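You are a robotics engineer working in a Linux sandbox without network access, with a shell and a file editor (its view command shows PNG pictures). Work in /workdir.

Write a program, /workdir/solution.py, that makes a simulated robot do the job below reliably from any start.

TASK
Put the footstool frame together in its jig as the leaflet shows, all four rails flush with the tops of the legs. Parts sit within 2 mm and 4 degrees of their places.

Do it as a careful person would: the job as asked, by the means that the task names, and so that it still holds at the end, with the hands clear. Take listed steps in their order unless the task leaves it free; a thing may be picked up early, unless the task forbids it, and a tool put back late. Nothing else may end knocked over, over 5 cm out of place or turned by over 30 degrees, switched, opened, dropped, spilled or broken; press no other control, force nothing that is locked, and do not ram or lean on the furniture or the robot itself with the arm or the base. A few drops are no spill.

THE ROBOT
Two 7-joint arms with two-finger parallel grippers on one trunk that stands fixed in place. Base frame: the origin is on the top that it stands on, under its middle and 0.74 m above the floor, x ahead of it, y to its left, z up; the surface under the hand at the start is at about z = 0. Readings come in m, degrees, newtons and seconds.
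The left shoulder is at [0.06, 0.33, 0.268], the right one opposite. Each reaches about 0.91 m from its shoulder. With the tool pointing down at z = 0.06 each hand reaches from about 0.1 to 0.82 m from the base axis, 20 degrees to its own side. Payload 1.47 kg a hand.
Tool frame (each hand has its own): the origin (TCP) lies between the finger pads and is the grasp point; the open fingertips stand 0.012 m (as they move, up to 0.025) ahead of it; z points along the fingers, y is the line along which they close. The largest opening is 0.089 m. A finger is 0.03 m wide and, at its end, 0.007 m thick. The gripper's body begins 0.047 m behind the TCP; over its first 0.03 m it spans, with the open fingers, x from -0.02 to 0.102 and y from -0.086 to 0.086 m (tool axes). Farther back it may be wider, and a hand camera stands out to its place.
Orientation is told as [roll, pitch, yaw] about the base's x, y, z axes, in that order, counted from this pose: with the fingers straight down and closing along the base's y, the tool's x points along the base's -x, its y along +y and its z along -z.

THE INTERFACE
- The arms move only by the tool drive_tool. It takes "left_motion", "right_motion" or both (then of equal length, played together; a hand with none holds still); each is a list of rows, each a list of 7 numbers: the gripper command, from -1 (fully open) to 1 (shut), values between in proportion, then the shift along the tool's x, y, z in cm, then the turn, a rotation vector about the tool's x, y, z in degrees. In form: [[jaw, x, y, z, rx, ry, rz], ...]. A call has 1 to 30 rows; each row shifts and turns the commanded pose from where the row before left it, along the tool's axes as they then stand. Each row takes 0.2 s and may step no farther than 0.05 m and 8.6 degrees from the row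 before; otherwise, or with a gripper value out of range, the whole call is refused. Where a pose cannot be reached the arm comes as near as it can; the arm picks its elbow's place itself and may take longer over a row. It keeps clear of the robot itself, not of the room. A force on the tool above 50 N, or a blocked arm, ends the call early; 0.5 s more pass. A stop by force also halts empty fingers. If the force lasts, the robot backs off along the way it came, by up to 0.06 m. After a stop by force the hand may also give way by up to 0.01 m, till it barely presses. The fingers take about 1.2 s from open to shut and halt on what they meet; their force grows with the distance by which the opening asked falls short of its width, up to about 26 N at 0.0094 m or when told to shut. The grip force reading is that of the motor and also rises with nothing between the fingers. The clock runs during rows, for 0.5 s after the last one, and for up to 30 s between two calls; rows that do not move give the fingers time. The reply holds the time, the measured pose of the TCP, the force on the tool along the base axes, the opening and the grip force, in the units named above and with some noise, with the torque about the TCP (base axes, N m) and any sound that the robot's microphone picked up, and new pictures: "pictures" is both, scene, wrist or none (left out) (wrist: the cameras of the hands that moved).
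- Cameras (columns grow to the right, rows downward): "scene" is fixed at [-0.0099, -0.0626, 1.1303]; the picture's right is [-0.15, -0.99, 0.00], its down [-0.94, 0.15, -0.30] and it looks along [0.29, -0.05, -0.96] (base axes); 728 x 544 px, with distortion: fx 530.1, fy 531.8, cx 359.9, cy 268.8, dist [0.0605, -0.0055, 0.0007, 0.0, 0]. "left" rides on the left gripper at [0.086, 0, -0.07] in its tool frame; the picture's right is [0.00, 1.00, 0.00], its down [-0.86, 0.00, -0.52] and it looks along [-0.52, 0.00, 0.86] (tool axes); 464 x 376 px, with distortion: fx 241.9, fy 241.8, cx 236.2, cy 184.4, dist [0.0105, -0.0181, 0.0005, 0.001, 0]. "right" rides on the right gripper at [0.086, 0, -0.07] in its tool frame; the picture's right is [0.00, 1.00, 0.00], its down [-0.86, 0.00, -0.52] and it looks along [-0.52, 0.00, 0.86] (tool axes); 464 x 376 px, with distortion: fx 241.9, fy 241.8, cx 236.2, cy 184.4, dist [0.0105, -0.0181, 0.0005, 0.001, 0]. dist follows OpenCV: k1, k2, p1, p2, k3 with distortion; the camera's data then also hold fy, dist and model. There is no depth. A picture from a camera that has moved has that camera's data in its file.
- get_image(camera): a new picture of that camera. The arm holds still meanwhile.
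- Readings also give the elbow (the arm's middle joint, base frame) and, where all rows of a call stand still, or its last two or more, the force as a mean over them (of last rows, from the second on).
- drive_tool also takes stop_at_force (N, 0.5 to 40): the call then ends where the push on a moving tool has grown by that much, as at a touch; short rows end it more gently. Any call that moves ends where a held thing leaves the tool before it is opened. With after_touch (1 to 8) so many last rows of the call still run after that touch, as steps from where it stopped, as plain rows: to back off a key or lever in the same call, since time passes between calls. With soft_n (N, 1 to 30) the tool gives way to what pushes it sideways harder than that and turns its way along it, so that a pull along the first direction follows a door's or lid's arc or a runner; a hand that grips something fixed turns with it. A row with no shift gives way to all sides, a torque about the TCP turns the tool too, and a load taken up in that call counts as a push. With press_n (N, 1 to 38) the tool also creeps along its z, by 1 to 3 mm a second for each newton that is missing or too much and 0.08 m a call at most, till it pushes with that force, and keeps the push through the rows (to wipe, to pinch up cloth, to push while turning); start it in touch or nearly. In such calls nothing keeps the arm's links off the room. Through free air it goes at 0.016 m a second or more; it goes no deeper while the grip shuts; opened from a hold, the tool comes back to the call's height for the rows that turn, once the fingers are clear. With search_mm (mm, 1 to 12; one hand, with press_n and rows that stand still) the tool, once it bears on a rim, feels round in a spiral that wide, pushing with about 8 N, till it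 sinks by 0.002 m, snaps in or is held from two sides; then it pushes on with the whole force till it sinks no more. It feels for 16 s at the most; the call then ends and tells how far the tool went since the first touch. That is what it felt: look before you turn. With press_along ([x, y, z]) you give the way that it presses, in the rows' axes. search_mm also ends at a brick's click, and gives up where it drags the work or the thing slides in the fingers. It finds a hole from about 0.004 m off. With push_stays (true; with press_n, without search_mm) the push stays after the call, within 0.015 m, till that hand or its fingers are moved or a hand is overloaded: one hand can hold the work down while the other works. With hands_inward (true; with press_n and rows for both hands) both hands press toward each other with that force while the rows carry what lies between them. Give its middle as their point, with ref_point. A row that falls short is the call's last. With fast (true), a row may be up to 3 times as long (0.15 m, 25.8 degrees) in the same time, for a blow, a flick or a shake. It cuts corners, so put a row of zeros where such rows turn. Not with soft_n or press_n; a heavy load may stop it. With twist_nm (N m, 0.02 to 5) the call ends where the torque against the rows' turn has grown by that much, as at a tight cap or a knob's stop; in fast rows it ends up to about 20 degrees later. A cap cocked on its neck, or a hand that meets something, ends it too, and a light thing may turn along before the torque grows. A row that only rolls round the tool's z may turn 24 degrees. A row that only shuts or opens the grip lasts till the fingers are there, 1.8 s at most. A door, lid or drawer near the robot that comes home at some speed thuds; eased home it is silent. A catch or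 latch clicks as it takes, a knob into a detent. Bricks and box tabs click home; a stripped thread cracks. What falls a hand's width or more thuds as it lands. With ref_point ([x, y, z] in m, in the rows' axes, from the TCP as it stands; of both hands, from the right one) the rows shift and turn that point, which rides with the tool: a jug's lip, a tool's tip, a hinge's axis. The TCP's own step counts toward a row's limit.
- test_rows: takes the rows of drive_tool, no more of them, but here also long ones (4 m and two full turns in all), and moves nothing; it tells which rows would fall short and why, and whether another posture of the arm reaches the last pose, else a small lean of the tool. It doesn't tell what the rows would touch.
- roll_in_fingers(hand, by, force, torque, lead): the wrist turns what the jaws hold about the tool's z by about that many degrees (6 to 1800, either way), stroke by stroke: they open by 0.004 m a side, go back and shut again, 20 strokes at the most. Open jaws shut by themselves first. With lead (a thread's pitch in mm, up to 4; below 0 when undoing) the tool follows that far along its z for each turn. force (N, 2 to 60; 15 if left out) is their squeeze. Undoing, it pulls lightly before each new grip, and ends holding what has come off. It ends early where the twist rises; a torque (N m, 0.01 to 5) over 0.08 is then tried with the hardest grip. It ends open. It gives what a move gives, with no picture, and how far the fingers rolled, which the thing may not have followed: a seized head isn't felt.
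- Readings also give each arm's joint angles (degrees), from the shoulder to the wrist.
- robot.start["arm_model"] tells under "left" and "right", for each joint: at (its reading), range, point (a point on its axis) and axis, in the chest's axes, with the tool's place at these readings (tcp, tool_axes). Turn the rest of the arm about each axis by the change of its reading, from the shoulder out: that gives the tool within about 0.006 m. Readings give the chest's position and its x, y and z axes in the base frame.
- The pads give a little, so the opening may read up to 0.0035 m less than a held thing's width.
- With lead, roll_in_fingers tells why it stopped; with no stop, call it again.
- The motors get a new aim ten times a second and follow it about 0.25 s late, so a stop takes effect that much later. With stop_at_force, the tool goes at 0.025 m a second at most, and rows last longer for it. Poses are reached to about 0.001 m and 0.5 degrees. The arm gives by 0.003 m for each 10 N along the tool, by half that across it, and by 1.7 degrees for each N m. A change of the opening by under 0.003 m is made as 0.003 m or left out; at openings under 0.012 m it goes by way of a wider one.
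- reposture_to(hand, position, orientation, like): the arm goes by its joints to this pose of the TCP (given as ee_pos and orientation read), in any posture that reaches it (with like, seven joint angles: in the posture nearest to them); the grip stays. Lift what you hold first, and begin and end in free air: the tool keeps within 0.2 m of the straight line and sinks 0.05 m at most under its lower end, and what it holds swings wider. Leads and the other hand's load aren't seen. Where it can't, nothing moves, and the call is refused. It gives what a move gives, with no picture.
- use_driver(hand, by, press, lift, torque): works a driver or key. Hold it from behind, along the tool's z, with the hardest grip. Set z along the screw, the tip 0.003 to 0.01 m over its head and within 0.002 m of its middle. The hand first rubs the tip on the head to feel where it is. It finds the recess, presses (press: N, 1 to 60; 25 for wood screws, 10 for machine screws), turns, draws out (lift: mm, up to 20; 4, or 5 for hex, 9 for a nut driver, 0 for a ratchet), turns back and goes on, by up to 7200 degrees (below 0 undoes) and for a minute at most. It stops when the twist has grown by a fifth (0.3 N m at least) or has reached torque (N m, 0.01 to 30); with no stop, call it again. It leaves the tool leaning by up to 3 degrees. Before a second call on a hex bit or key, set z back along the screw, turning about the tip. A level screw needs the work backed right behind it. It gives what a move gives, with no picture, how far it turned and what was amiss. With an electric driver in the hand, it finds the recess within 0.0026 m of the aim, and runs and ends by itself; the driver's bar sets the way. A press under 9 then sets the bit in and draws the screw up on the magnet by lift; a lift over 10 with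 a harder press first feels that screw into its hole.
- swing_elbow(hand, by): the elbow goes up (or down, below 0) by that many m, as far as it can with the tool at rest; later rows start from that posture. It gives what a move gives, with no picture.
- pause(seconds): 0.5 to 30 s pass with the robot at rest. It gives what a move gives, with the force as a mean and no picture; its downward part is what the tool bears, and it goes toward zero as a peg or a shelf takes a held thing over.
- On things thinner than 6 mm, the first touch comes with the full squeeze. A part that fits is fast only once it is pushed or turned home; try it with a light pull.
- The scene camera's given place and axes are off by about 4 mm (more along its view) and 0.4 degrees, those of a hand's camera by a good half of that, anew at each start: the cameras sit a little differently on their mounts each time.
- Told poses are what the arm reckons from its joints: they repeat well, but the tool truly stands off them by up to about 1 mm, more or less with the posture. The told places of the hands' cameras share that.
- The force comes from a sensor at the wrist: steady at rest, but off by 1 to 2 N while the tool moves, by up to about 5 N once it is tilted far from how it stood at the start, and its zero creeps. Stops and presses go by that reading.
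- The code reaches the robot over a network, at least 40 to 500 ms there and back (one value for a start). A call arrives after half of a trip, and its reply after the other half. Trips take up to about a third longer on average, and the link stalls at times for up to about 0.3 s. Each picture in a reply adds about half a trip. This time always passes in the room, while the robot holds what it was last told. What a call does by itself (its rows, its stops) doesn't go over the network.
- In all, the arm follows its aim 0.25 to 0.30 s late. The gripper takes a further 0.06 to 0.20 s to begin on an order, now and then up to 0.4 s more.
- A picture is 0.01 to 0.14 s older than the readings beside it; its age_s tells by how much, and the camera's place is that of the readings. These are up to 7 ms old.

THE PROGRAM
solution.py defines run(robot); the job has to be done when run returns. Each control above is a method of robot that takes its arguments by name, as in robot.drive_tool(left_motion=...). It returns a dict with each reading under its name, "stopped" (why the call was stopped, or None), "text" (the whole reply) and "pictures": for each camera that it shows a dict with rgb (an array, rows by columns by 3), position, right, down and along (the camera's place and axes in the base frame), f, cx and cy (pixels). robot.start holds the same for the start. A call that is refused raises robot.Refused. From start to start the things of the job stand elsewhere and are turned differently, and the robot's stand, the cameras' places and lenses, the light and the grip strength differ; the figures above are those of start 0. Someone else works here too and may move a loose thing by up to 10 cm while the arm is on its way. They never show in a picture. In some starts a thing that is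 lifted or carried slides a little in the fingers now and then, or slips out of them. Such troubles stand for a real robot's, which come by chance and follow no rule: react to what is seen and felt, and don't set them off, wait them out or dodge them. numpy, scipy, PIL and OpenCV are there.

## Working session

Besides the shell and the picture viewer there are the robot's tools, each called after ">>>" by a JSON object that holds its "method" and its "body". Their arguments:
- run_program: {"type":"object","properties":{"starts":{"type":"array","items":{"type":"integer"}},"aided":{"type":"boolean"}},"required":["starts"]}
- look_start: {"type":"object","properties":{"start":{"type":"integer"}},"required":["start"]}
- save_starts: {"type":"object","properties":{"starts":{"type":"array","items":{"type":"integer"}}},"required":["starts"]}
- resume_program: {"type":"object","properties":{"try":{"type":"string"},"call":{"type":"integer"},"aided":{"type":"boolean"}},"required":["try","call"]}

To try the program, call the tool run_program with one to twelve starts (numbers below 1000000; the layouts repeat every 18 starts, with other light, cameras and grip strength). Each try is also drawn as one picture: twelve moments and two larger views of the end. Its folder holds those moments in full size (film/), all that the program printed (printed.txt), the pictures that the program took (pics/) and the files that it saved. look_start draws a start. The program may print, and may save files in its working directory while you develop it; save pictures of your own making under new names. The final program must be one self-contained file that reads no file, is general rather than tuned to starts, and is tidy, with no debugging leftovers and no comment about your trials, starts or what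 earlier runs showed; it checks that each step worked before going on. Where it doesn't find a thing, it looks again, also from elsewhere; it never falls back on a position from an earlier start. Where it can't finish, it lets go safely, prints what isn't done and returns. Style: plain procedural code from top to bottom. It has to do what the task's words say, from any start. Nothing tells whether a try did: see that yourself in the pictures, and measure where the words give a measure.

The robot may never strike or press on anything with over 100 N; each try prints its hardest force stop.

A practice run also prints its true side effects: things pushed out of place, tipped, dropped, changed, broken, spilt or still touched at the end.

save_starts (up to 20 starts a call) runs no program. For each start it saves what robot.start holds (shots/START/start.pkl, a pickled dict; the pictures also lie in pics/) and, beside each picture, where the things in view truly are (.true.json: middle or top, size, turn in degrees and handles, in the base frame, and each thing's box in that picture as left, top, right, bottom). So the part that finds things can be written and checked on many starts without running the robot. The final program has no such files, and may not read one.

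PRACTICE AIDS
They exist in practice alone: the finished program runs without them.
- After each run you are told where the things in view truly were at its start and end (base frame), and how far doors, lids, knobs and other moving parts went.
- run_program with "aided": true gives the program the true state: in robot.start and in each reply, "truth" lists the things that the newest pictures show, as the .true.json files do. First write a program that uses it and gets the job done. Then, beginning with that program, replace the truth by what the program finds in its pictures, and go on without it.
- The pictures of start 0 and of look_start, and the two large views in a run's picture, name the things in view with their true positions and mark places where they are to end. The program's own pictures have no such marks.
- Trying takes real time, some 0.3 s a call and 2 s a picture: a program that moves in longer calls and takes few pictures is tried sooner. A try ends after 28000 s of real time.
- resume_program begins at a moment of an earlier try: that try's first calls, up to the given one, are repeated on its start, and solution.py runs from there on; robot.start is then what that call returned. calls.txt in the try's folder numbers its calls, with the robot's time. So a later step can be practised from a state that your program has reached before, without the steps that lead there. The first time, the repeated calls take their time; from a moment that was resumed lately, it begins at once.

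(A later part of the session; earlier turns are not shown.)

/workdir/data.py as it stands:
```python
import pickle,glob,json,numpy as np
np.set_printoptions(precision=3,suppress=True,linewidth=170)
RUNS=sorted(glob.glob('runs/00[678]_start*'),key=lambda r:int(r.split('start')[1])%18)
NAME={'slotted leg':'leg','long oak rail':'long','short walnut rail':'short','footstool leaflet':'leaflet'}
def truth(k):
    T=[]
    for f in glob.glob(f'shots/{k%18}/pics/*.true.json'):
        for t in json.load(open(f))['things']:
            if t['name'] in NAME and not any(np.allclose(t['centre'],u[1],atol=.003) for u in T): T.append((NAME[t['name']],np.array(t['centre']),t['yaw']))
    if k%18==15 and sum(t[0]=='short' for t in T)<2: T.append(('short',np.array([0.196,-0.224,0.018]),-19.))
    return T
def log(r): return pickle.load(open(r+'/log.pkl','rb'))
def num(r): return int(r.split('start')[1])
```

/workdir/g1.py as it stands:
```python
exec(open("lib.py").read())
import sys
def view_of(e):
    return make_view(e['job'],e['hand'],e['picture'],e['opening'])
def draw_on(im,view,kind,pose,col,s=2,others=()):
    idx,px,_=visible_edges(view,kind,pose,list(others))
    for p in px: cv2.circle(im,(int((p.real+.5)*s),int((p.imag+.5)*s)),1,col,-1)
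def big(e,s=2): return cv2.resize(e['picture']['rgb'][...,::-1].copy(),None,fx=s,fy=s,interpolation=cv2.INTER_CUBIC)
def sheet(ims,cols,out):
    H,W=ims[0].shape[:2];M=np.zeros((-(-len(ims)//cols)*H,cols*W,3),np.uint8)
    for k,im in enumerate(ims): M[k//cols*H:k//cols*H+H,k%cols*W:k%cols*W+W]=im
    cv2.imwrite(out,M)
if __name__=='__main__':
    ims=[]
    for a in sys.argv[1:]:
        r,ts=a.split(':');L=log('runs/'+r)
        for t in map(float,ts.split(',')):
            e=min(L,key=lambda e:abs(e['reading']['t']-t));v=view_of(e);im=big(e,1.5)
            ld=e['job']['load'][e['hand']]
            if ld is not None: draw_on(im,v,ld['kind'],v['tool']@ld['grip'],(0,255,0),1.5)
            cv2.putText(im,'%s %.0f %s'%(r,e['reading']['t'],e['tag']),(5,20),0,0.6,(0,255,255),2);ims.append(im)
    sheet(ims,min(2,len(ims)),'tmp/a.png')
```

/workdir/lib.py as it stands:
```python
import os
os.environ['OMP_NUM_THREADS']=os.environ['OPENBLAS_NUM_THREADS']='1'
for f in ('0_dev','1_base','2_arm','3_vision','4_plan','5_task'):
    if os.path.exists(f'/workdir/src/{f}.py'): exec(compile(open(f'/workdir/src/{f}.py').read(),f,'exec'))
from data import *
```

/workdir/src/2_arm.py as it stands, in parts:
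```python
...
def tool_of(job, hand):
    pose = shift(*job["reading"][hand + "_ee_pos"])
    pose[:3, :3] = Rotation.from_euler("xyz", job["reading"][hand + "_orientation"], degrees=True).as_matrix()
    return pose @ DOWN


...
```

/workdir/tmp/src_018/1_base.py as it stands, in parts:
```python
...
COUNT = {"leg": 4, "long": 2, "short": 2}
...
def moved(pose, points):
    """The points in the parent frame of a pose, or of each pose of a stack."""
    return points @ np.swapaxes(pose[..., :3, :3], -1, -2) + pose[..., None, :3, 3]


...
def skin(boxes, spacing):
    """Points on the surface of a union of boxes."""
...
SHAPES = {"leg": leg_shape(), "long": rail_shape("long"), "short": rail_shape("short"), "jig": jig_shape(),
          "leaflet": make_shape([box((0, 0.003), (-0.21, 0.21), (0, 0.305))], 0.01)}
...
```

>>> {"method": "run_program", "body": {"starts": [5,14,6,17,198,199,200,201,207,213,214,219], "aided": true}}

```text
start 5: the program ran to its end; ended at 2157 s after 1189 calls; force stops 0; side effects: none; picture: runs/019_start5/film.png
truly, at the start (base frame, m): slotted leg middle [0.139, -0.029, 0.075], turned 173.0 degrees; slotted leg middle [0.319, 0.142, 0.075], turned 172.0 degrees; slotted leg middle [0.392, 0.214, 0.075], turned -175.0 degrees; slotted leg middle [0.413, 0.074, 0.075], turned -152.0 degrees; long oak rail middle [0.201, -0.217, 0.018], turned 89.0 degrees; short walnut rail middle [0.154, -0.552, 0.018], turned -83.0 degrees; long oak rail middle [0.384, -0.333, 0.018], turned -4.0 degrees; short walnut rail middle [0.372, -0.481, 0.018], turned -65.0 degrees; footstool leaflet middle [0.605, -0.088, 0.133], turned -87.0 degrees
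truly, at the end (base frame, m): slotted leg middle [0.255, -0.255, 0.087], turned 90.0 degrees; slotted leg middle [0.255, -0.045, 0.087], turned -180.0 degrees; slotted leg middle [0.405, -0.045, 0.087], turned -180.0 degrees; slotted leg middle [0.405, -0.255, 0.087], turned -180.0 degrees; long oak rail middle [0.255, -0.15, 0.144], turned -90.0 degrees; short walnut rail middle [0.331, -0.255, 0.144], turned 0.0 degrees; long oak rail middle [0.405, -0.15, 0.144], turned 90.0 degrees; short walnut rail middle [0.33, -0.045, 0.144], turned 0.0 degrees
The frame is together in its jig.
{'MOVE': 21, 'FAILED': 10, 'DROPPED': 3, 'TAP': 14, 'CAP': 1} 2701

start 14: the program ran to its end; ended at 1352 s after 755 calls; force stops 0; side effects: none; picture: runs/019_start14/film.png
truly, at the start (base frame, m): slotted leg middle [0.081, 0.192, 0.075], turned 77.0 degrees; slotted leg middle [0.426, 0.151, 0.075], turned -150.0 degrees; slotted leg middle [0.406, 0.238, 0.075], turned -91.0 degrees; slotted leg middle [0.321, 0.217, 0.075], turned -87.0 degrees; long oak rail middle [0.197, -0.235, 0.018], turned 174.0 degrees; short walnut rail middle [0.344, -0.358, 0.018], turned -7.0 degrees; long oak rail middle [0.383, -0.302, 0.018], turned -2.0 degrees; short walnut rail middle [0.362, -0.504, 0.018], turned 76.0 degrees; footstool leaflet middle [0.589, 0.078, 0.133], turned -90.0 degrees
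truly, at the end (base frame, m): slotted leg middle [0.255, 0.055, 0.087], turned 90.0 degrees; slotted leg middle [0.255, -0.155, 0.087], turned -180.0 degrees; slotted leg middle [0.405, -0.155, 0.087], turned -179.0 degrees; slotted leg middle [0.405, 0.055, 0.087], turned -90.0 degrees; long oak rail middle [0.405, -0.05, 0.144], turned 90.0 degrees; short walnut rail middle [0.33, 0.055, 0.144], turned 0.0 degrees; long oak rail middle [0.255, -0.05, 0.144], turned 90.0 degrees; short walnut rail middle [0.33, -0.155, 0.144], turned -180.0 degrees
The frame is together in its jig.
{'MOVE': 10, 'FAILED': 1, 'DROPPED': 0, 'TAP': 18, 'CAP': 0} 1842

start 6: the program ran to its end; ended at 865 s after 534 calls; force stops 0; side effects: none; picture: runs/019_start6/film.png
truly, at the start (base frame, m): slotted leg middle [0.361, 0.348, 0.075], turned -176.0 degrees; slotted leg middle [0.499, 0.4, 0.075], turned -136.0 degrees; slotted leg middle [0.301, 0.223, 0.075], turned 82.0 degrees; slotted leg middle [0.085, 0.15, 0.075], turned 39.0 degrees; long oak rail middle [0.349, -0.181, 0.018], turned -172.0 degrees; short walnut rail middle [0.227, -0.25, 0.018], turned -3.0 degrees; long oak rail middle [0.336, -0.437, 0.018], turned -6.0 degrees; short walnut rail middle [0.303, -0.328, 0.018], turned 7.0 degrees; footstool leaflet middle [0.614, -0.028, 0.133], turned -93.0 degrees
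truly, at the end (base frame, m): slotted leg middle [0.405, 0.155, 0.087], turned -179.0 degrees; slotted leg middle [0.255, 0.155, 0.087], turned 90.0 degrees; slotted leg middle [0.405, -0.055, 0.087], turned 0.0 degrees; slotted leg middle [0.255, -0.055, 0.087], turned 0.0 degrees; long oak rail middle [0.255, 0.049, 0.144], turned -90.0 degrees; short walnut rail middle [0.33, 0.155, 0.144], turned 0.0 degrees; long oak rail middle [0.405, 0.05, 0.144], turned 90.0 degrees; short walnut rail middle [0.331, -0.055, 0.144], turned 0.0 degrees
The frame is together in its jig.
{'MOVE': 8, 'FAILED': 0, 'DROPPED': 0, 'TAP': 19, 'CAP': 0} 1304

start 17: the program ran to its end; ended at 879 s after 621 calls; force stops 0; side effects: none; picture: runs/019_start17/film.png
truly, at the start (base frame, m): slotted leg middle [0.303, 0.297, 0.075], turned -154.0 degrees; slotted leg middle [0.266, 0.173, 0.075], turned 143.0 degrees; slotted leg middle [0.21, 0.329, 0.075], turned 169.0 degrees; slotted leg middle [0.455, 0.235, 0.075], turned -52.0 degrees; long oak rail middle [0.103, -0.105, 0.018], turned -84.0 degrees; short walnut rail middle [0.16, -0.425, 0.006], turned -5.0 degrees; long oak rail middle [0.275, -0.297, 0.018], turned -15.0 degrees; short walnut rail middle [0.425, -0.442, 0.018], turned 51.0 degrees; footstool leaflet middle [0.602, -0.04, 0.133], turned -91.0 degrees
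truly, at the end (base frame, m): slotted leg middle [0.405, 0.055, 0.087], turned -180.0 degrees; slotted leg middle [0.405, -0.155, 0.087], turned 90.0 degrees; slotted leg middle [0.255, 0.055, 0.087], turned 90.0 degrees; slotted leg middle [0.255, -0.155, 0.087], turned -90.0 degrees; long oak rail middle [0.255, -0.05, 0.144], turned 90.0 degrees; short walnut rail middle [0.33, -0.155, 0.144], turned 180.0 degrees; long oak rail middle [0.405, -0.05, 0.144], turned 90.0 degrees; short walnut rail middle [0.33, 0.055, 0.144], turned 0.0 degrees
The frame is together in its jig.
{'MOVE': 9, 'FAILED': 1, 'DROPPED': 1, 'TAP': 13, 'CAP': 0} 1367

start 198: the program ran to its end; ended at 1483 s after 917 calls; force stops 0; side effects: none; picture: runs/019_start198/film.png
truly, at the start (base frame, m): slotted leg middle [0.321, 0.193, 0.075], turned 25.0 degrees; slotted leg middle [0.153, 0.176, 0.075], turned -66.0 degrees; slotted leg middle [0.362, 0.371, 0.075], turned 124.0 degrees; slotted leg middle [0.237, 0.368, 0.075], turned -40.0 degrees; long oak rail middle [0.287, -0.263, 0.018], turned -2.0 degrees; short walnut rail middle [0.395, -0.315, 0.018], turned 171.0 degrees; long oak rail middle [0.36, -0.545, 0.018], turned 179.0 degrees; short walnut rail middle [0.249, -0.406, 0.018], turned -167.0 degrees; footstool leaflet middle [0.62, -0.015, 0.133], turned -86.0 degrees
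truly, at the end (base frame, m): slotted leg middle [0.405, -0.155, 0.087], turned 0.0 degrees; slotted leg middle [0.255, -0.155, 0.087], turned -90.0 degrees; slotted leg middle [0.405, 0.055, 0.087], turned 90.0 degrees; slotted leg middle [0.255, 0.055, 0.087], turned -180.0 degrees; long oak rail middle [0.255, -0.05, 0.144], turned 90.0 degrees; short walnut rail middle [0.33, 0.055, 0.144], turned -180.0 degrees; long oak rail middle [0.405, -0.05, 0.144], turned -90.0 degrees; short walnut rail middle [0.331, -0.155, 0.144], turned -180.0 degrees
The frame is together in its jig.
{'MOVE': 12, 'FAILED': 4, 'DROPPED': 2, 'TAP': 15, 'CAP': 0} 1971

start 199: the program ran to its end; ended at 878 s after 577 calls; force stops 0; side effects: none; picture: runs/019_start199/film.png
truly, at the start (base frame, m): slotted leg middle [0.237, 0.264, 0.075], turned 79.0 degrees; slotted leg middle [0.346, 0.295, 0.075], turned -44.0 degrees; slotted leg middle [0.171, 0.297, 0.075], turned 35.0 degrees; slotted leg middle [0.344, 0.223, 0.075], turned 42.0 degrees; long oak rail middle [0.291, -0.182, 0.018], turned -3.0 degrees; short walnut rail middle [0.203, -0.464, 0.018], turned 28.0 degrees; long oak rail middle [0.47, -0.278, 0.018], turned 171.0 degrees; short walnut rail middle [0.288, -0.344, 0.018], turned 3.0 degrees; footstool leaflet middle [0.585, 0.058, 0.133], turned -86.0 degrees
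truly, at the end (base frame, m): slotted leg middle [0.405, 0.106, 0.087], turned 90.0 degrees; slotted leg middle [0.405, -0.105, 0.087], turned -180.0 degrees; slotted leg middle [0.255, 0.105, 0.087], turned 0.0 degrees; slotted leg middle [0.255, -0.105, 0.087], turned 0.0 degrees; long oak rail middle [0.405, 0.001, 0.144], turned 90.0 degrees; short walnut rail middle [0.33, -0.105, 0.144], turned 0.0 degrees; long oak rail middle [0.255, 0.0, 0.144], turned -90.0 degrees; short walnut rail middle [0.33, 0.106, 0.144], turned 0.0 degrees
The frame is together in its jig.
{'MOVE': 8, 'FAILED': 0, 'DROPPED': 0, 'TAP': 25, 'CAP': 0} 1426

start 200: the program did not end by itself; ended at 167 s after 90 calls; force stops 0; side effects: stool leg is still touched; picture: runs/019_start200/film.png
truly, at the start (base frame, m): slotted leg middle [0.455, 0.193, 0.075], turned 87.0 degrees; slotted leg middle [0.15, -0.077, 0.075], turned -45.0 degrees; slotted leg middle [0.09, 0.079, 0.075], turned 49.0 degrees; long oak rail middle [0.333, -0.342, 0.018], turned 0.0 degrees; short walnut rail middle [0.363, -0.473, 0.018], turned 7.0 degrees; long oak rail middle [0.338, -0.409, 0.018], turned -4.0 degrees; short walnut rail middle [0.352, -0.644, 0.018], turned 137.0 degrees; footstool leaflet middle [0.632, -0.036, 0.133], turned -91.0 degrees
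truly, at the end (base frame, m): slotted leg middle [0.455, 0.193, 0.075], turned 87.0 degrees; slotted leg middle [0.405, -0.255, 0.131], turned -180.0 degrees; slotted leg middle [0.15, -0.077, 0.075], turned -45.0 degrees; slotted leg middle [0.09, 0.079, 0.075], turned 49.0 degrees; long oak rail middle [0.333, -0.342, 0.018], turned 0.0 degrees; short walnut rail middle [0.363, -0.473, 0.018], turned 7.0 degrees; long oak rail middle [0.338, -0.409, 0.018], turned -4.0 degrees; short walnut rail middle [0.352, -0.644, 0.018], turned 137.0 degrees; footstool leaflet middle [0.632, -0.036, 0.133], turned -91.0 degrees

start 201: the program ran to its end; ended at 1421 s after 824 calls; force stops 0; side effects: none; picture: runs/019_start201/film.png
truly, at the start (base frame, m): slotted leg middle [0.282, 0.062, 0.075], turned 32.0 degrees; slotted leg middle [0.405, 0.143, 0.075], turned 174.0 degrees; slotted leg middle [0.277, 0.217, 0.075], turned 91.0 degrees; slotted leg middle [0.107, 0.178, 0.075], turned -56.0 degrees; long oak rail middle [0.351, -0.374, 0.018], turned -5.0 degrees; short walnut rail middle [0.253, -0.451, 0.018], turned -7.0 degrees; long oak rail middle [0.318, -0.318, 0.018], turned -4.0 degrees; short walnut rail middle [0.501, -0.507, 0.018], turned 56.0 degrees; footstool leaflet middle [0.622, -0.135, 0.133], turned -86.0 degrees
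truly, at the end (base frame, m): slotted leg middle [0.4, -0.259, 0.089], turned 0.0 degrees; slotted leg middle [0.252, -0.304, 0.057], turned 108.0 degrees; slotted leg middle [0.405, -0.045, 0.087], turned 0.0 degrees; slotted leg middle [0.256, -0.188, 0.066], turned -94.0 degrees; long oak rail middle [0.393, -0.276, 0.173], turned 94.0 degrees; short walnut rail middle [0.312, -0.181, 0.203], turned 1.0 degrees; long oak rail middle [0.244, -0.273, 0.14], turned 94.0 degrees; short walnut rail middle [0.331, -0.549, 0.018], turned 0.0 degrees
Not done, still to be seated: 3 legs, 2 long rails, 2 short rails
{'MOVE': 11, 'FAILED': 1, 'DROPPED': 0, 'TAP': 16, 'CAP': 0} 1987

start 207: the program ran to its end; ended at 730 s after 508 calls; force stops 0; side effects: none; picture: runs/019_start207/film.png
truly, at the start (base frame, m): slotted leg middle [0.292, 0.153, 0.075], turned -100.0 degrees; slotted leg middle [0.181, 0.076, 0.075], turned 113.0 degrees; slotted leg middle [0.356, 0.122, 0.075], turned -96.0 degrees; slotted leg middle [0.427, 0.231, 0.075], turned 79.0 degrees; long oak rail middle [0.362, -0.292, 0.018], turned -1.0 degrees; short walnut rail middle [0.324, -0.401, 0.018], turned -172.0 degrees; long oak rail middle [0.394, -0.343, 0.018], turned 5.0 degrees; short walnut rail middle [0.281, -0.541, 0.018], turned 158.0 degrees; footstool leaflet middle [0.578, -0.018, 0.133], turned -94.0 degrees
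truly, at the end (base frame, m): slotted leg middle [0.255, 0.005, 0.087], turned -90.0 degrees; slotted leg middle [0.405, -0.205, 0.087], turned 0.0 degrees; slotted leg middle [0.255, -0.205, 0.087], turned -180.0 degrees; slotted leg middle [0.405, 0.005, 0.087], turned 90.0 degrees; long oak rail middle [0.406, -0.1, 0.144], turned 90.0 degrees; short walnut rail middle [0.331, 0.005, 0.144], turned 180.0 degrees; long oak rail middle [0.256, -0.1, 0.144], turned 90.0 degrees; short walnut rail middle [0.331, -0.205, 0.144], turned 180.0 degrees
The frame is together in its jig.
{'MOVE': 8, 'FAILED': 0, 'DROPPED': 0, 'TAP': 12, 'CAP': 0} 1142

start 213: the program ran to its end; ended at 995 s after 714 calls; force stops 0; side effects: none; picture: runs/019_start213/film.png
truly, at the start (base frame, m): slotted leg middle [0.177, 0.163, 0.075], turned -51.0 degrees; slotted leg middle [0.357, 0.362, 0.075], turned 150.0 degrees; slotted leg middle [0.425, 0.384, 0.075], turned -94.0 degrees; slotted leg middle [0.151, 0.548, 0.075], turned 79.0 degrees; long oak rail middle [0.358, -0.05, 0.018], turned -168.0 degrees; short walnut rail middle [0.472, -0.196, 0.018], turned 6.0 degrees; long oak rail middle [0.383, -0.121, 0.018], turned -3.0 degrees; short walnut rail middle [0.196, -0.224, 0.018], turned -19.0 degrees; footstool leaflet middle [0.605, 0.23, 0.133], turned -94.0 degrees
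truly, at the end (base frame, m): slotted leg middle [0.255, 0.045, 0.087], turned -90.0 degrees; slotted leg middle [0.405, 0.256, 0.087], turned -180.0 degrees; slotted leg middle [0.405, 0.045, 0.087], turned -90.0 degrees; slotted leg middle [0.255, 0.255, 0.087], turned -90.0 degrees; long oak rail middle [0.255, 0.15, 0.144], turned -90.0 degrees; short walnut rail middle [0.33, 0.255, 0.144], turned 0.0 degrees; long oak rail middle [0.405, 0.151, 0.144], turned 90.0 degrees; short walnut rail middle [0.33, 0.045, 0.144], turned 0.0 degrees; new spindle middle [0.295, -0.74, 0.075], turned -90.0 degrees
The frame is together in its jig.
{'MOVE': 9, 'FAILED': 1, 'DROPPED': 0, 'TAP': 35, 'CAP': 0} 1653

start 214: the program did not end by itself; ended at 332 s after 212 calls; force stops 0; side effects: stool leg is still touched; picture: runs/019_start214/film.png
truly, at the start (base frame, m): slotted leg middle [0.334, 0.276, 0.075], turned 173.0 degrees; slotted leg middle [0.252, 0.365, 0.075], turned 88.0 degrees; slotted leg middle [0.205, 0.298, 0.075], turned -120.0 degrees; slotted leg middle [0.419, 0.281, 0.075], turned 41.0 degrees; long oak rail middle [0.35, -0.14, 0.018], turned -1.0 degrees; short walnut rail middle [0.309, -0.262, 0.018], turned -10.0 degrees; long oak rail middle [0.357, -0.203, 0.018], turned 3.0 degrees; short walnut rail middle [0.431, -0.425, 0.018], turned 161.0 degrees; footstool leaflet middle [0.6, 0.167, 0.133], turned -95.0 degrees
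truly, at the end (base frame, m): slotted leg middle [0.255, -0.055, 0.087], turned 90.0 degrees; slotted leg middle [0.405, 0.155, 0.087], turned 90.0 degrees; slotted leg middle [0.256, 0.155, 0.131], turned 180.0 degrees; slotted leg middle [0.405, -0.055, 0.087], turned 90.0 degrees; long oak rail middle [0.35, -0.14, 0.018], turned -1.0 degrees; short walnut rail middle [0.309, -0.262, 0.018], turned -10.0 degrees; long oak rail middle [0.357, -0.203, 0.018], turned 3.0 degrees; short walnut rail middle [0.431, -0.425, 0.018], turned 161.0 degrees; footstool leaflet middle [0.6, 0.167, 0.133], turned -95.0 degrees

start 219: the program did not end by itself; ended at 350 s after 173 calls; force stops 0; side effects: stool leg is still touched; picture: runs/019_start219/film.png
truly, at the start (base frame, m): slotted leg middle [0.282, 0.062, 0.075], turned 32.0 degrees; slotted leg middle [0.405, 0.143, 0.075], turned 174.0 degrees; slotted leg middle [0.277, 0.217, 0.075], turned 91.0 degrees; slotted leg middle [0.106, 0.178, 0.075], turned -56.0 degrees; long oak rail middle [0.351, -0.374, 0.018], turned -5.0 degrees; short walnut rail middle [0.253, -0.451, 0.018], turned -7.0 degrees; long oak rail middle [0.318, -0.318, 0.018], turned -4.0 degrees; short walnut rail middle [0.501, -0.507, 0.018], turned 56.0 degrees; footstool leaflet middle [0.622, -0.135, 0.133], turned -86.0 degrees
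truly, at the end (base frame, m): slotted leg middle [0.405, -0.255, 0.087], turned 0.0 degrees; slotted leg middle [0.256, -0.255, 0.107], turned 90.0 degrees; slotted leg middle [0.277, 0.217, 0.075], turned 91.0 degrees; slotted leg middle [0.106, 0.178, 0.075], turned -56.0 degrees; long oak rail middle [0.351, -0.374, 0.018], turned -5.0 degrees; short walnut rail middle [0.253, -0.451, 0.018], turned -7.0 degrees; long oak rail middle [0.231, -0.55, 0.018], turned 0.0 degrees; short walnut rail middle [0.501, -0.507, 0.018], turned 56.0 degrees; footstool leaflet middle [0.622, -0.135, 0.133], turned -86.0 degrees
```

```bash
cd /workdir; for s in 200 214 219; do ls -la runs/019_start$s; tail -3 runs/019_start$s/calls.txt; cat runs/019_start$s/printed.txt | tail; done; free -m; cat /sys/fs/cgroup/memory.max /sys/fs/cgroup/memory.events /sys/fs/cgroup/memory.peak 2>/dev/null; df -h . ; dmesg 2>/dev/null | tail -5
```

```text
total 1416
drwxr-xr-x  4 agent agent    4096 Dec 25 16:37 .
drwxr-xr-x 65 agent agent    4096 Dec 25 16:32 ..
-rw-r--r--  1 agent agent    1802 Jan  1  1970 calls.txt
drwxr-xr-x  2 agent agent    4096 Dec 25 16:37 film
-rw-r--r--  1 agent agent 1328525 Jan  1  1970 film.png
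drwxr-xr-x  2 agent agent    4096 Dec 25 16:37 pics
-rw-r--r--  1 agent agent       0 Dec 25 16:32 printed.txt
-rw-r--r--  1 agent agent   95151 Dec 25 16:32 solution.py
88 164.6 s swing_elbow
89 166.0 s pause
90 166.3 s get_image
total 1532
drwxr-xr-x  4 agent agent    4096 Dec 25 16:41 .
drwxr-xr-x 65 agent agent    4096 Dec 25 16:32 ..
-rw-r--r--  1 agent agent    4435 Jan  1  1970 calls.txt
drwxr-xr-x  2 agent agent    4096 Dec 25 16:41 film
-rw-r--r--  1 agent agent 1443664 Jan  1  1970 film.png
drwxr-xr-x  2 agent agent    4096 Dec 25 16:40 pics
-rw-r--r--  1 agent agent       0 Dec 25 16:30 printed.txt
-rw-r--r--  1 agent agent   95151 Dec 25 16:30 solution.py
210 330.4 s drive_tool
211 331.6 s pause
212 331.7 s get_image
total 1512
drwxr-xr-x  4 agent agent    4096 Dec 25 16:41 .
drwxr-xr-x 65 agent agent    4096 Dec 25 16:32 ..
-rw-r--r--  1 agent agent    3606 Jan  1  1970 calls.txt
drwxr-xr-x  2 agent agent    4096 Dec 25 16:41 film
-rw-r--r--  1 agent agent 1428959 Jan  1  1970 film.png
drwxr-xr-x  2 agent agent    4096 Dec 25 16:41 pics
-rw-r--r--  1 agent agent       0 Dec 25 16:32 printed.txt
-rw-r--r--  1 agent agent   95151 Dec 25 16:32 solution.py
171 347.7 s drive_tool
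172 349.1 s pause
173 349.7 s get_image
               total        used        free      shared  buff/cache   available
Mem:            3984         344        3500          13         369        3640
Swap:              0           0           0
Filesystem      Size  Used Avail Use% Mounted on
/dev/vda        252G  5.9G   76G   8% /
```

```bash
cd /workdir && cat > n.sh <<'E'
#!/bin/bash
# n.sh run a b [exclude]
awk -F'[][]' -v a=$2 -v b=$3 '$2>=a && $2<=b' runs/$1/notes.txt | grep -v -E "${4:-remeasure leg|hub|elbow|not arrived|locate|lower }" | sed -e 's/ local.*//' | cut -c1-${W:-135}
E
chmod +x n.sh; grep -E "MOVE|FAILED|DROPPED|no route|out of reach|CAP" runs/019_start201/notes.txt | cut -c1-130
```

```text
[101] MOVE right long (317.3 -318.7 18.3 | 0.01 -0.01 -3.77) (117.0 -0.0 34.4 | 180.00 0.00 -0.00) 9.7 0.023 ['spot']
[175] MOVE right leg (281.0 61.1 75.6 | 0.00 0.02 32.46) (0.0 0.0 50.0 | 180.00 0.00 -0.00) 3.4 0.06 []
[249] MOVE left leg (404.2 142.6 75.5 | 0.03 -0.03 -5.86) (0.0 0.0 50.0 | 180.00 0.00 -0.00) 4.0 0.06 []
[323] MOVE right leg (275.9 217.1 75.1 | -0.02 0.05 1.56) (0.0 0.0 50.0 | 180.00 0.00 90.00) 4.7 0.06 []
[398] MOVE left leg (105.5 176.7 75.4 | 0.03 0.03 34.41) (0.0 0.0 53.1 | -180.00 15.00 -90.00) 8.2 0.06 []
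[470] MOVE right long (350.3 -375.3 18.3 | -0.05 0.01 -4.89) (40.0 -0.0 12.9 | 180.00 0.00 -0.00) 5.3 0.032 []
[548] MOVE right long (230.6 -550.5 18.2 | 0.01 0.07 -0.23) (40.0 -0.0 12.9 | 180.00 0.00 -0.00) 9.4 0.032 []
[621] MOVE right short (251.4 -451.1 17.9 | -0.03 0.05 -6.67) (28.0 -0.0 15.9 | 180.00 15.00 -0.00) 6.6 0.032 []
[700] MOVE right short (500.6 -507.3 18.4 | -0.02 0.00 55.78) (28.0 -0.0 12.9 | 180.00 0.00 -0.00) 9.4 0.032 []
[785] FAILED
[1042] MOVE right leg (415.0 -105.3 101.6 | 0.03 0.05 -1.40) (0.0 0.0 50.0 | 180.00 0.00 -0.00) 4.3 0.06 []
[1244] MOVE right short (320.6 -541.9 18.2 | -0.01 0.00 -44.81) (0.0 0.0 12.9 | 180.00 0.00 -0.00) 3.3 0.032 ['spot']
```

```bash
cd /workdir && ./n.sh 019_start201 700 1045 "remeasure|hub|elbow|locate" | cut -c1-150; cat > tr.py <<'E'
from data import *
import sys
r,a,b=sys.argv[1],float(sys.argv[2]),float(sys.argv[3]);last={}
for e in log('runs/'+r):
    t=e['reading']['t']
    if a<=t<=b:
        T=e['truth'];T=T['things'] if isinstance(T,dict) else T
        new=[]
        for x in T:
            if x['name'] not in NAME: continue
            s='%s %s %s t%s %s'%(NAME[x['name']],np.round(np.array(x['centre'])*1000).astype(int).tolist(),x['yaw'],x['tilt'],x.get('foot_top_z'))
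            if s not in last: new.append(s)
            last[s]=1
        print(round(t),e['tag'],e['hand'],'; '.join(new))
E
python tr.py 019_start201 765 900
```

```text
[700] home? short 0.8 0.2 [ 0.21 -0.    0.  ]
[700] MOVE right short (500.6 -507.3 18.4 | -0.02 0.00 55.78) (28.0 -0.0 12.9 | 180.00 0.00 -0.00) 9.4 0.032 []
[711] recheck short (-0.5 -0.8 0.0 | 0.00 0.01 -0.12) 0.93 102
[718] recheck short (-0.8 0.3 -0.0 | 0.02 -0.01 -0.06) 0.92 88
[721] gripped 0.0121 22.0 (-29.7 0.5 13.5 | -179.92 0.11 0.08) 0.85 [-0.1 -0.4 -0.8]
[731] grip (-0.1 0.0 1.8 | -0.00 0.76 -0.02) 0.81
[734] grip (-0.1 0.0 -0.3 | -0.00 0.22 -0.03) 0.79
[734] line up (-0.6 -1.0 63.7 | -0.34 -0.71 0.59) target (-0.0 -105.1 144.0 | 0.02 -0.02 -0.23)
[738] grip (0.0 0.0 0.7 | 0.00 -0.33 -0.02) 0.85
[738] line up (-0.0 0.3 41.8 | 0.03 -0.32 0.09) target (-0.1 -105.1 144.0 | 0.02 -0.02 -0.26)
[742]    there (-0.2 0.1 0.0 | 0.03 -0.42 0.09)
[744] lower 6.0 -> -0.7 [-0.3 -0.5 -1.3] [0.06, -0.06, 0.0]
[744] TAP short 0.036 0 -0.7 [0.   0.01]
[746] grip (0.2 -0.0 0.0 | 0.00 -0.81 -0.03) 0.86
[746] line up (-0.4 -0.4 32.2 | 0.03 0.50 0.07) target (0.1 -104.9 144.0 | 0.02 -0.02 -0.21)
[749]    there (-0.5 0.5 -0.2 | 0.13 -0.10 0.07)
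[752] lower 6.3 -> 0.1 [ 0.  -1.3  0.1] [0.03, -0.1, 0.01]
[752] TAP short 0.018 0 0.1 [1.4  0.05]
[753] grip (-0.0 0.0 0.4 | -0.00 0.15 -0.01) 0.86
[753] line up (-0.2 -0.2 17.4 | 0.13 2.10 0.09) target (0.1 -104.9 144.0 | 0.02 -0.02 -0.21)
[756]    there (-0.2 -0.0 -0.8 | -0.26 0.11 -0.41)
[759] lower 6.8 -> -0.1 [-0.3 -1.6  1.6] [0.08, 0.19, 0.11]
[759] TAP short 0.011999999999999999 0 -0.1 [ 2.9  -0.24]
[762] grip (0.3 -0.1 -0.3 | 0.00 -0.31 -0.03) 0.86
[762] line up (0.1 0.4 16.4 | -0.27 2.40 -0.37) target (0.1 -104.9 144.0 | 0.02 -0.02 -0.21)
[765]    there (0.3 0.0 -0.0 | 0.12 -0.39 0.13)
[768] lower 6.1 -> -0.5 [ 0.5 -1.4  0.9] [0.09, 0.16, 0.03]
[768] TAP short 0.011999999999999999 1 -0.5 [ 2.2  -0.21]
[770] grip (0.2 0.0 -0.1 | -0.00 -0.52 -0.01) 0.87
[770] line up (-1.3 -0.5 16.8 | 0.03 2.21 0.24) target (0.1 -104.9 144.0 | 0.02 -0.02 -0.21)
[774]    there (0.1 0.3 -0.5 | 0.02 -0.08 0.24)
[776] lower 6.5 -> 0.1 [ 0.1 -0.6 -1.4] [0.05, -0.02, 0.0]
[776] TAP short 0.011999999999999999 2 0.1 [-0.1  -0.03]
[778] grip (12.1 -0.1 0.6 | -0.00 2.44 -0.04) 0.87
[778] line up (12.7 -0.3 9.0 | 0.02 -0.23 0.28) target (0.1 -104.9 144.0 | 0.02 -0.02 -0.21)
[782] not arrived right [0.0073 0.3151] stopped in row 8 (right hand): the force on the tool changed by as much as was asked; the comma
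[782]    there (5.6 -0.2 4.7 | 0.12 -0.23 0.18)
[783] not arrived right [0.0054 0.1   ] stopped in row 4 (right hand): the force on the tool changed by as much as was asked; the comma
[783] lower 6.8 -> 5.3 [ 1.7 -0.5 -0.5] [0.06, -0.11, 0.01]
[785] not arrived right [0.0114 0.1221] stopped in row 5 (right hand): the force on the tool changed by as much as was asked; the comma
[785] lower 11.2 -> 11.3 [ 1.4 -0.7 -1. ] [0.04, -0.13, 0.01]
[785] FAILED
[789] grip (-4.0 -0.0 4.4 | 0.00 -2.09 0.03) 0.82
[799] grip (2.1 -0.0 0.0 | 0.00 -23.98 -0.00) 0.16
[806] grip (-12.2 0.0 -0.0 | -0.00 -24.03 -0.00) 0.18
[814] grip (-12.2 0.0 -0.0 | 0.00 -24.03 -0.00) 0.19
[821] grip (-12.2 0.0 -0.0 | -0.00 -24.04 0.00) 0.14
[825] not arrived right [0.0251 0.0686] stopped in row 11 (right hand): the force on the tool changed by as much as was asked; the comm
[825] lower 68.8 -> 25.1 [-1.4 -0.1  0.4] [0.05, -0.08, 0.01]
[834] reposture right [-11.4 -37.4 -10.8 117.   -6.6  99.8   8.9]
[926] found leg (414.9 -105.4 101.4 | -0.03 0.15 -1.34) 0.86
[926] found leg (255.7 -190.5 65.8 | -74.65 2.05 177.66) 0.79
[926] found short (320.8 -542.0 18.5 | 0.01 -0.00 135.16) 0.7
[926] found long (248.1 -305.0 163.4 | 4.54 55.30 -85.28) 0.65
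[926] found short (317.3 -242.4 258.2 | -54.10 6.58 -177.19) 0.6
[1000] reposture left [-13.2 -37.2  -9.7 117.   -6.1  99.8   8.2]
[1040] reposture right [-10.2 -37.3 -11.4 116.7  -7.1 100.1   9.3]
[1042] found leg (415.0 -105.3 101.6 | 0.03 0.05 -1.40) 0.83
[1042] found leg (255.8 -190.2 66.2 | -8.30 -74.74 95.66) 0.8
[1042] found long (401.3 -295.8 179.5 | 11.14 56.16 -80.37) 0.74
[1042] found short (320.7 -542.0 18.6 | -0.01 0.01 -44.86) 0.72
[1042] found leg (404.1 -264.8 90.7 | -0.58 -7.15 90.10) 0.72
[1042] found short (317.2 -242.1 258.4 | -54.75 6.51 -177.14) 0.66
[1042] found long (248.4 -305.1 163.7 | 4.74 55.25 -85.27) 0.65
[1042] MOVE right leg (415.0 -105.3 101.6 | 0.03 0.05 -1.40) (0.0 0.0 50.0 | 180.00 0.00 -0.00) 4.3 0.06 []
770 seat right leg [404, -255, 87] 0.0 t1 [0.012, 0.162]; leg [255, -255, 87] 90.0 t0 [0.012, 0.162]; leg [405, -45, 87] 0.0 t0 [0.012, 0.162]; leg [255, -45, 87] -90.0 t0 [0.012, 0.162]; long [404, -150, 144] 89.0 t0 [0.126, 0.162]; short [330, -45, 144] 0.0 t0 [0.126, 0.162]; long [255, -151, 144] 90.0 t0 [0.126, 0.162]; short [329, -255, 164] 0.0 t3 [0.14, 0.187]; leaflet [622, -135, 133] -86.0 t0 [0.0, 0.265]
778 seat right leg [405, -255, 87] 0.0 t0 [0.012, 0.162]; long [405, -150, 144] 90.0 t0 [0.126, 0.162]; short [330, -255, 158] 0.0 t3 [0.134, 0.182]
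789 empty right leg [402, -255, 88] 0.0 t3 [0.012, 0.164]; leg [253, -255, 87] 91.0 t2 [0.012, 0.163]; leg [402, -46, 91] 0.0 t3 [0.015, 0.167]; leg [252, -45, 88] -90.0 t3 [0.012, 0.164]; long [398, -151, 168] 89.0 t8 [0.131, 0.204]; short [324, -46, 149] 0.0 t3 [0.125, 0.174]; long [250, -150, 145] 91.0 t2 [0.126, 0.163]; short [323, -253, 197] 0.0 t4 [0.171, 0.223]
799 brought right leg [405, -264, 90] 0.0 t8 [0.013, 0.167]; leg [254, -304, 55] 98.0 t75 [0.015, 0.094]; leg [416, -105, 101] -1.0 t0 [0.026, 0.176]; leg [257, -190, 65] -83.0 t75 [0.026, 0.105]; long [403, -296, 179] 100.0 t58 [0.053, 0.304]; short [318, -244, 259] 3.0 t56 [0.232, 0.286]; long [249, -305, 163] 95.0 t56 [0.039, 0.287]; short [365, -501, 88] 0.0 t3 [0.066, 0.11]
806 brought right leg [405, -264, 90] 0.0 t7 [0.013, 0.167]; leg [256, -190, 65] -82.0 t75 [0.026, 0.105]; long [402, -295, 179] 100.0 t57 [0.055, 0.303]; short [318, -241, 258] 3.0 t55 [0.23, 0.285]; long [249, -304, 162] 95.0 t55 [0.04, 0.285]; short [370, -541, 88] -45.0 t3 [0.065, 0.11]
814 brought right short [367, -551, 88] 0.0 t3 [0.065, 0.11]
821 brought right short [321, -541, 88] -45.0 t3 [0.065, 0.11]
839 tour left short [321, -541, 18] -45.0 t0 [0.0, 0.036]
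844 tour left 
850 tour left 
857 tour left 
864 tour left 
876 tour left 
886 tour right 
891 tour right 
896 tour right 
```

View /workdir/runs/019_start201/film.png

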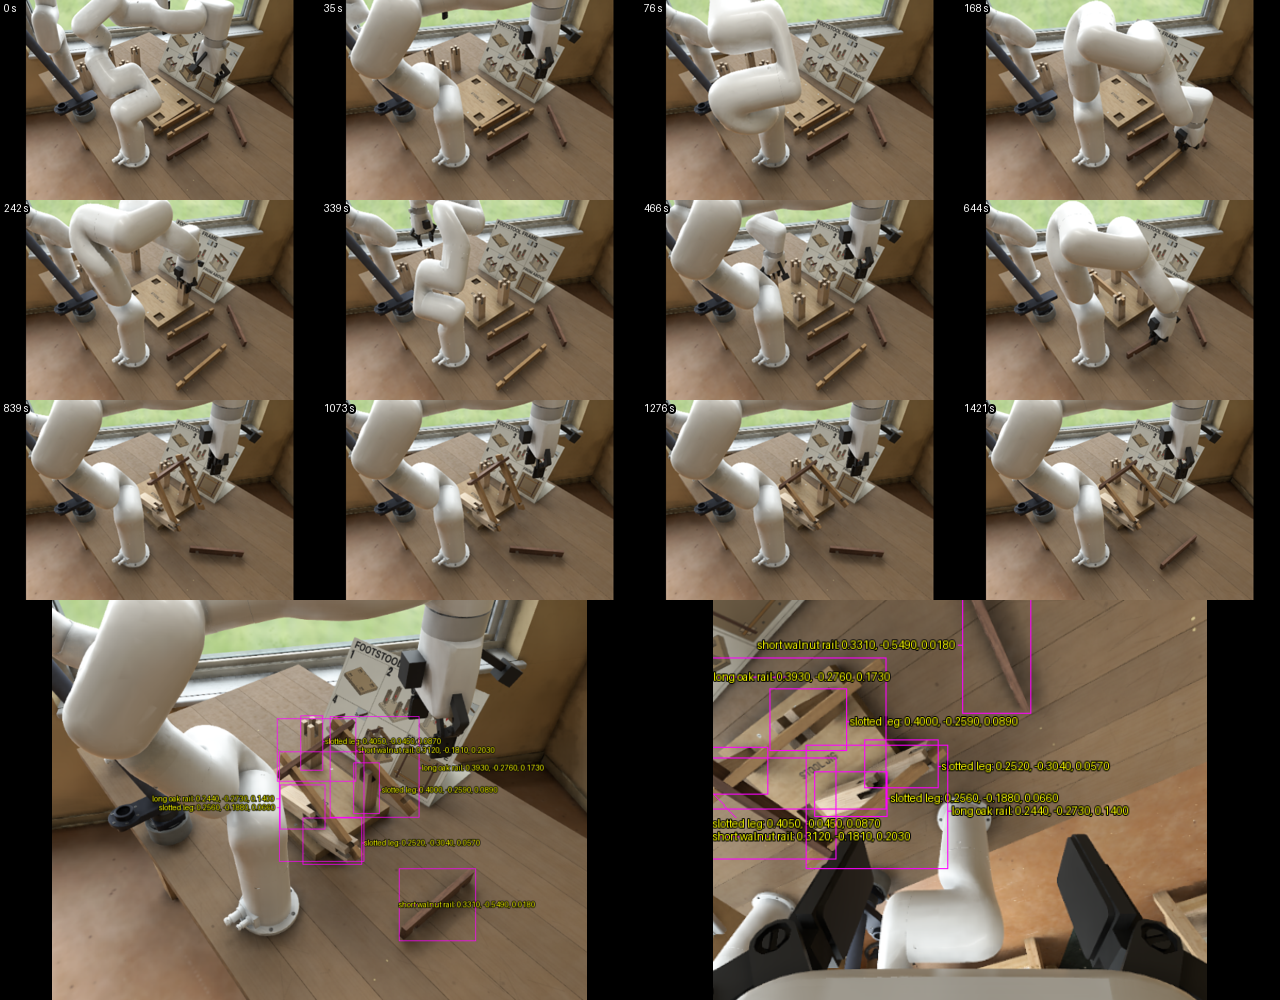

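```bash
cd /workdir && cat > gd.py <<'E'
# dataset of held looks with truth
from g1 import *
def held(r):
    out=[];L=log(r)
    for k,e in enumerate(L):
        ld=e['job']['load'][e['hand']]
        if ld is None or e['tag'] not in('gripped','brought','seat','empty') or not e.get('truth'): continue
        T=e['truth'];T=T['things'] if isinstance(T,dict) else T
        tool=tool_of({'reading':e['reading']},e['hand'])
        c=[x for x in T if NAME.get(x['name'])==ld['kind']]
        if not c: continue
        x=min(c,key=lambda x:np.linalg.norm(np.array(x['centre'])-(tool@ld['grip'])[:3,3]))
        nxt=L[k+1]['job']['load'][e['hand']] if k+1<len(L) else None
        out.append(dict(run=r,t=e['reading']['t'],e=e,tool=tool,part=ld,true=x,after=None if nxt is None else nxt['grip']))
    return out
def error(d,grip):
    p=d['tool']@grip;x=d['true'];kind=d['part']['kind']
    off=d['tool'][:3,:3].T@(p[:3,3]-x['centre'])*1000
    zs=moved(p,skin(SHAPES[kind]['bounds'][None],1))[:,2]
    span=((zs.max()-zs.min())-np.diff(x['foot_top_z'])[0])*1000
    return off,span
if __name__=='__main__':
  import glob
  for r in sorted(glob.glob('runs/019*')):
    if not os.path.exists(r+'/log.pkl'): continue
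    D=[d for d in held(r) if d['after'] is not None]
    for kind in COUNT:
        E=np.array([[*error(d,d['after'])[0],error(d,d['after'])[1]] for d in D if d['part']['kind']==kind])
        if len(E): print(r[9:],kind,len(E),'med',np.median(E,0).round(1),'p90',np.percentile(np.abs(E),90,axis=0).round(1),'max',np.abs(E).max(0).round(1))
E
python gd.py
```

```text
start14 leg 19 med [-1.2  0.1  0.7  0.1] p90 [1.8 0.6 1.1 0.8] max [2.  0.6 1.3 0.8]
start14 long 17 med [-0.5  0.6  1.4  0.1] p90 [1.  0.8 4.  7.9] max [1.3 0.9 4.2 8.2]
start14 short 15 med [-0.9  0.8  2.8  0. ] p90 [1.4 1.2 4.7 2.9] max [1.5 1.5 5.2 4.6]
start17 leg 16 med [-0.7  0.5 -0.1  0.2] p90 [1.7 0.8 1.5 0.4] max [1.9 0.9 1.7 0.5]
start17 long 11 med [-0.9  0.1  1.4 -0.3] p90 [1.1 0.5 3.1 3.3] max [1.2 0.6 3.3 3.8]
start17 short 15 med [-0.8  0.5  1.2  0.3] p90 [1.7 0.7 2.1 3.2] max [1.8 1.  3.6 3.6]
start198 leg 31 med [-1.5  0.3  0.1  0.1] p90 [2.2 1.  0.9 0.8] max [2.4 1.1 1.5 0.9]
start198 long 10 med [0.1 0.7 1.5 0.3] p90 [0.7 1.2 4.4 6.7] max [0.9 1.2 4.5 6.8]
start198 short 12 med [-0.9  0.4  1.4  0.4] p90 [1.2 1.4 1.8 0.6] max [1.3 1.4 1.9 5. ]
start199 leg 17 med [-0.9 -0.3 -0.4  0.2] p90 [1.1 0.8 0.5 0.4] max [1.3 0.9 0.7 0.4]
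start199 long 10 med [0.4 1.1 2.3 0.3] p90 [1.  1.3 5.4 5.7] max [1.  1.5 5.5 5.8]
start199 short 25 med [-0.3  0.1  1.6  0.7] p90 [0.9 0.7 2.1 2. ] max [1.2 1.1 2.3 3.3]
start201 leg 21 med [-0.6  0.5  1.   0.2] p90 [1.2 0.7 2.1 0.6] max [2.2 1.1 2.2 0.9]
start201 long 11 med [0.4 0.6 1.1 0.3] p90 [0.8 1.  1.3 0.8] max [0.8 1.  1.7 0.8]
start201 short 20 med [-0.1  0.3  3.1  0. ] p90 [13.   0.9 39.4  8.7] max [13.6  1.1 39.9 10.5]
start207 leg 16 med [-1.7  0.5  0.7  0.1] p90 [3.  1.  1.7 0.9] max [3.2 1.1 1.8 0.9]
start207 long 10 med [-1.4 -0.5  2.   0.1] p90 [3.  0.8 2.4 1.6] max [3.1 0.8 3.6 3.3]
start207 short 14 med [-2.3 -0.1  1.8  0.2] p90 [2.9 0.6 3.4 3.4] max [ 3.2  0.8  4.2 14.4]
start213 leg 17 med [-0.3  1.4 -0.2  0.2] p90 [0.6 1.6 0.8 0.8] max [0.7 1.7 0.9 0.9]
start213 long 10 med [-0.6  1.1  1.4  0.3] p90 [1.5 1.2 1.8 1.6] max [1.7 1.3 1.8 4.3]
start213 short 38 med [-0.5  1.2  0.8 -0.5] p90 [1.3 1.8 2.2 3.7] max [2.1 2.  2.9 8.7]
start5 leg 20 med [-0.7  0.4  0.7  0.2] p90 [1.4 0.8 1.7 0.9] max [1.4 1.  2.1 0.9]
start5 long 12 med [ 0.5  0.3 -0.  -0.7] p90 [ 1.2  0.7  5.5 16.4] max [ 1.2  0.8  5.6 16.7]
start5 short 13 med [-0.8  0.2  1.2  0.4] p90 [1.2 0.6 3.2 4.6] max [1.9 0.8 6.9 4.8]
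start6 leg 17 med [-0.9  0.9 -0.3  0.1] p90 [2.5 1.2 1.2 0.4] max [2.6 1.3 1.2 0.6]
start6 long 10 med [-1.1 -0.   1.1  0.2] p90 [1.6 0.5 1.2 0.3] max [2.  0.5 1.3 0.4]
start6 short 18 med [-0.5  1.  -0.6 -0.5] p90 [2.2 1.5 1.4 1.9] max [2.5 1.6 5.2 2.4]
```

```bash
cd /workdir && cat > gd2.py <<'E'
from gd import *
import glob
for r in sys.argv[1:]:
    line=''
    for d in held('runs/019_start'+r):
        if d['part']['kind']=='leg' or d['after'] is None: continue
        off,span=error(d,d['after'])
        tc=d['tool'][:3,:3].T@(np.array(d['true']['centre'])-d['tool'][:3,3])*1000
        if d['e']['tag']=='gripped': print(line); line='%s %s %.0f:'%(r,d['part']['kind'],d['t'])
        line+=' [%.0f|%.1f %.0f]'%(tc[2],off[2],span)
    print(line)
E
python gd2.py 14 17 198 199 207 5 6 213 | cut -c1-330
```

```text
14 long 166: [12|0.2 0]
14 long 552: [12|1.2 0] [17|4.2 8] [17|4.0 -8] [17|4.0 -8] [17|3.9 -8] [17|3.9 -7]
14 long 781: [11|1.7 0] [12|1.4 0] [12|1.4 0] [11|2.0 0] [11|1.8 0]
14 long 970: [12|0.6 0] [12|1.1 0] [12|1.0 0] [12|0.9 -0] [12|0.5 0]
14 short 1064: [12|1.0 0] [11|3.7 -1] [12|2.8 0] [11|-0.1 3] [11|0.1 -3] [12|2.4 1] [11|2.9 0] [12|2.6 0]
14 short 1172: [11|1.4 0] [15|-0.8 -5] [15|5.2 1] [15|4.3 -1] [15|4.8 -1] [15|3.3 -1] [15|4.6 -1]

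17 long 485: [12|1.3 0] [12|1.4 -0] [12|1.4 -0] [13|0.6 -0] [12|1.3 -0]
17 long 549: [3|1.4 0] [22|3.1 3] [22|2.8 -3] [22|2.8 -3] [22|3.1 -4] [21|3.3 -3]
17 short 621: [12|1.9 1] [12|1.9 3] [12|1.9 3] [11|2.1 -1] [12|1.8 -3] [12|3.6 -4]
17 short 694: [49|1.2 1] [48|2.0 0]
17 short 730: [12|0.9 2] [13|0.4 -2] [13|0.4 -2] [13|0.0 -1] [13|0.1 -1] [13|0.4 1] [13|0.1 0]

198 long 839: [12|1.3 0] [12|3.2 7] [12|3.3 7] [12|4.5 -4] [12|4.4 -4]
198 long 913: [13|0.9 0] [13|1.4 4] [13|1.4 4] [13|1.5 -4] [13|1.4 -4]
198 short 989: [11|1.2 0] [11|1.4 0] [11|1.4 1] [11|1.5 1] [10|1.7 -0] [10|1.8 -0]
198 short 1328: [13|-0.4 0] [13|-0.1 0] [13|-0.1 0] [13|1.5 1] [13|1.4 1] [13|-1.9 5]

199 long 395: [12|1.4 1] [12|0.9 0] [12|0.9 0] [12|2.2 2] [12|2.4 -4]
199 long 479: [12|1.1 0] [12|5.4 6] [12|5.2 6] [12|5.4 -5] [12|5.5 -5]
199 short 561: [21|1.6 1] [21|1.4 -1] [21|1.3 -1] [21|1.6 -1] [20|2.3 -1] [21|1.6 1] [20|2.1 1] [20|2.1 1] [20|2.2 1] [21|1.3 1] [21|1.8 1] [21|1.9 2] [21|1.6 1] [21|1.3 2] [21|1.0 2] [21|1.6 3] [21|1.6 3] [21|1.8 2]
199 short 730: [22|1.6 0] [22|1.3 -1] [22|1.3 -1] [22|1.5 0] [22|1.5 0] [22|1.7 1] [22|1.8 1]

207 long 393: [12|1.6 0] [12|1.5 1] [12|1.5 1] [11|2.1 0] [11|3.6 3]
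207 long 456: [12|1.2 0] [11|2.2 -0] [11|2.2 -0] [11|2.0 -1] [11|2.3 1]
207 short 523: [12|1.3 0] [17|0.4 -4] [17|1.9 1] [17|1.9 1] [18|1.6 1] [18|3.2 -1] [17|4.2 -2]
207 short 598: [11|1.2 0] [11|1.5 0] [11|1.6 0] [11|2.0 -0] [11|1.9 -0] [10|2.2 0] [11|-3.4 14]

5 long 282: [12|0.7 0]
5 long 467: [-30|1.0 0]
5 long 1210: [13|0.3 0] [14|-0.3 -1] [14|-0.3 -1] [13|0.5 0] [13|0.3 -1]
5 long 1568: [13|0.9 0] [17|-5.1 -17] [17|-5.1 -17] [18|-5.6 -14] [18|-5.5 -15]
5 short 1663: [12|0.7 0] [13|0.2 0] [13|2.9 3] [12|3.3 -2] [12|6.9 -1] [12|3.0 -1]
5 short 1990: [22|1.2 1] [22|-1.5 5] [22|-1.5 5] [22|-1.3 -4] [21|1.7 -1] [21|1.7 1] [22|1.0 1]

6 long 430: [12|1.1 0] [12|0.8 0] [12|0.8 0] [12|0.7 0] [12|1.0 0]
6 long 499: [12|1.3 0] [12|1.1 0] [12|1.1 0] [12|1.1 0] [12|1.2 0]
6 short 583: [24|-1.2 1] [23|-5.2 2] [23|-1.1 -0] [22|-0.3 -1] [23|-0.8 -1] [23|-0.6 -1] [23|-0.8 -1] [23|-1.1 -1] [23|-0.6 -2] [23|-0.5 -2] [23|-0.7 -1] [23|-0.5 -2]
6 short 716: [12|1.1 0] [12|1.1 0] [12|1.1 0] [12|1.0 0] [11|1.9 0] [12|1.1 -0]

213 long 358: [14|-0.0 1] [13|0.5 -1] [13|0.5 -1] [13|1.4 4] [13|1.8 -1]
213 long 428: [12|1.3 0] [11|1.8 0] [11|1.7 1] [11|1.7 1] [12|0.9 -0]
213 short 499: [13|0.4 0] [13|0.7 -1] [13|0.8 -1] [13|0.0 0] [13|2.6 1] [13|2.4 -2] [13|2.2 -0]
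213 short 574: [22|0.0 0] [22|-1.6 5] [22|-2.6 9] [22|0.5 -0] [22|0.1 -0] [22|0.5 0] [22|0.2 0] [22|0.2 -0] [22|0.5 -4] [21|0.8 -4] [21|1.2 -1] [21|1.3 -1] [21|1.1 -1] [21|0.7 -2] [21|1.2 -2] [21|-0.4 1] [20|1.7 -1] [20|1.3 -1] [20|1.7 -1] [20|1.4 -2] [20|0.3 -1] [19|0.8 -3] [19|1.6 -1] [18|1.1 -1] [19|-1.8 4]
213 short 866: [12|0.8 0] [12|1.1 0] [12|1.2 0] [13|0.7 0] [13|0.6 0] [12|2.9 -1]
```

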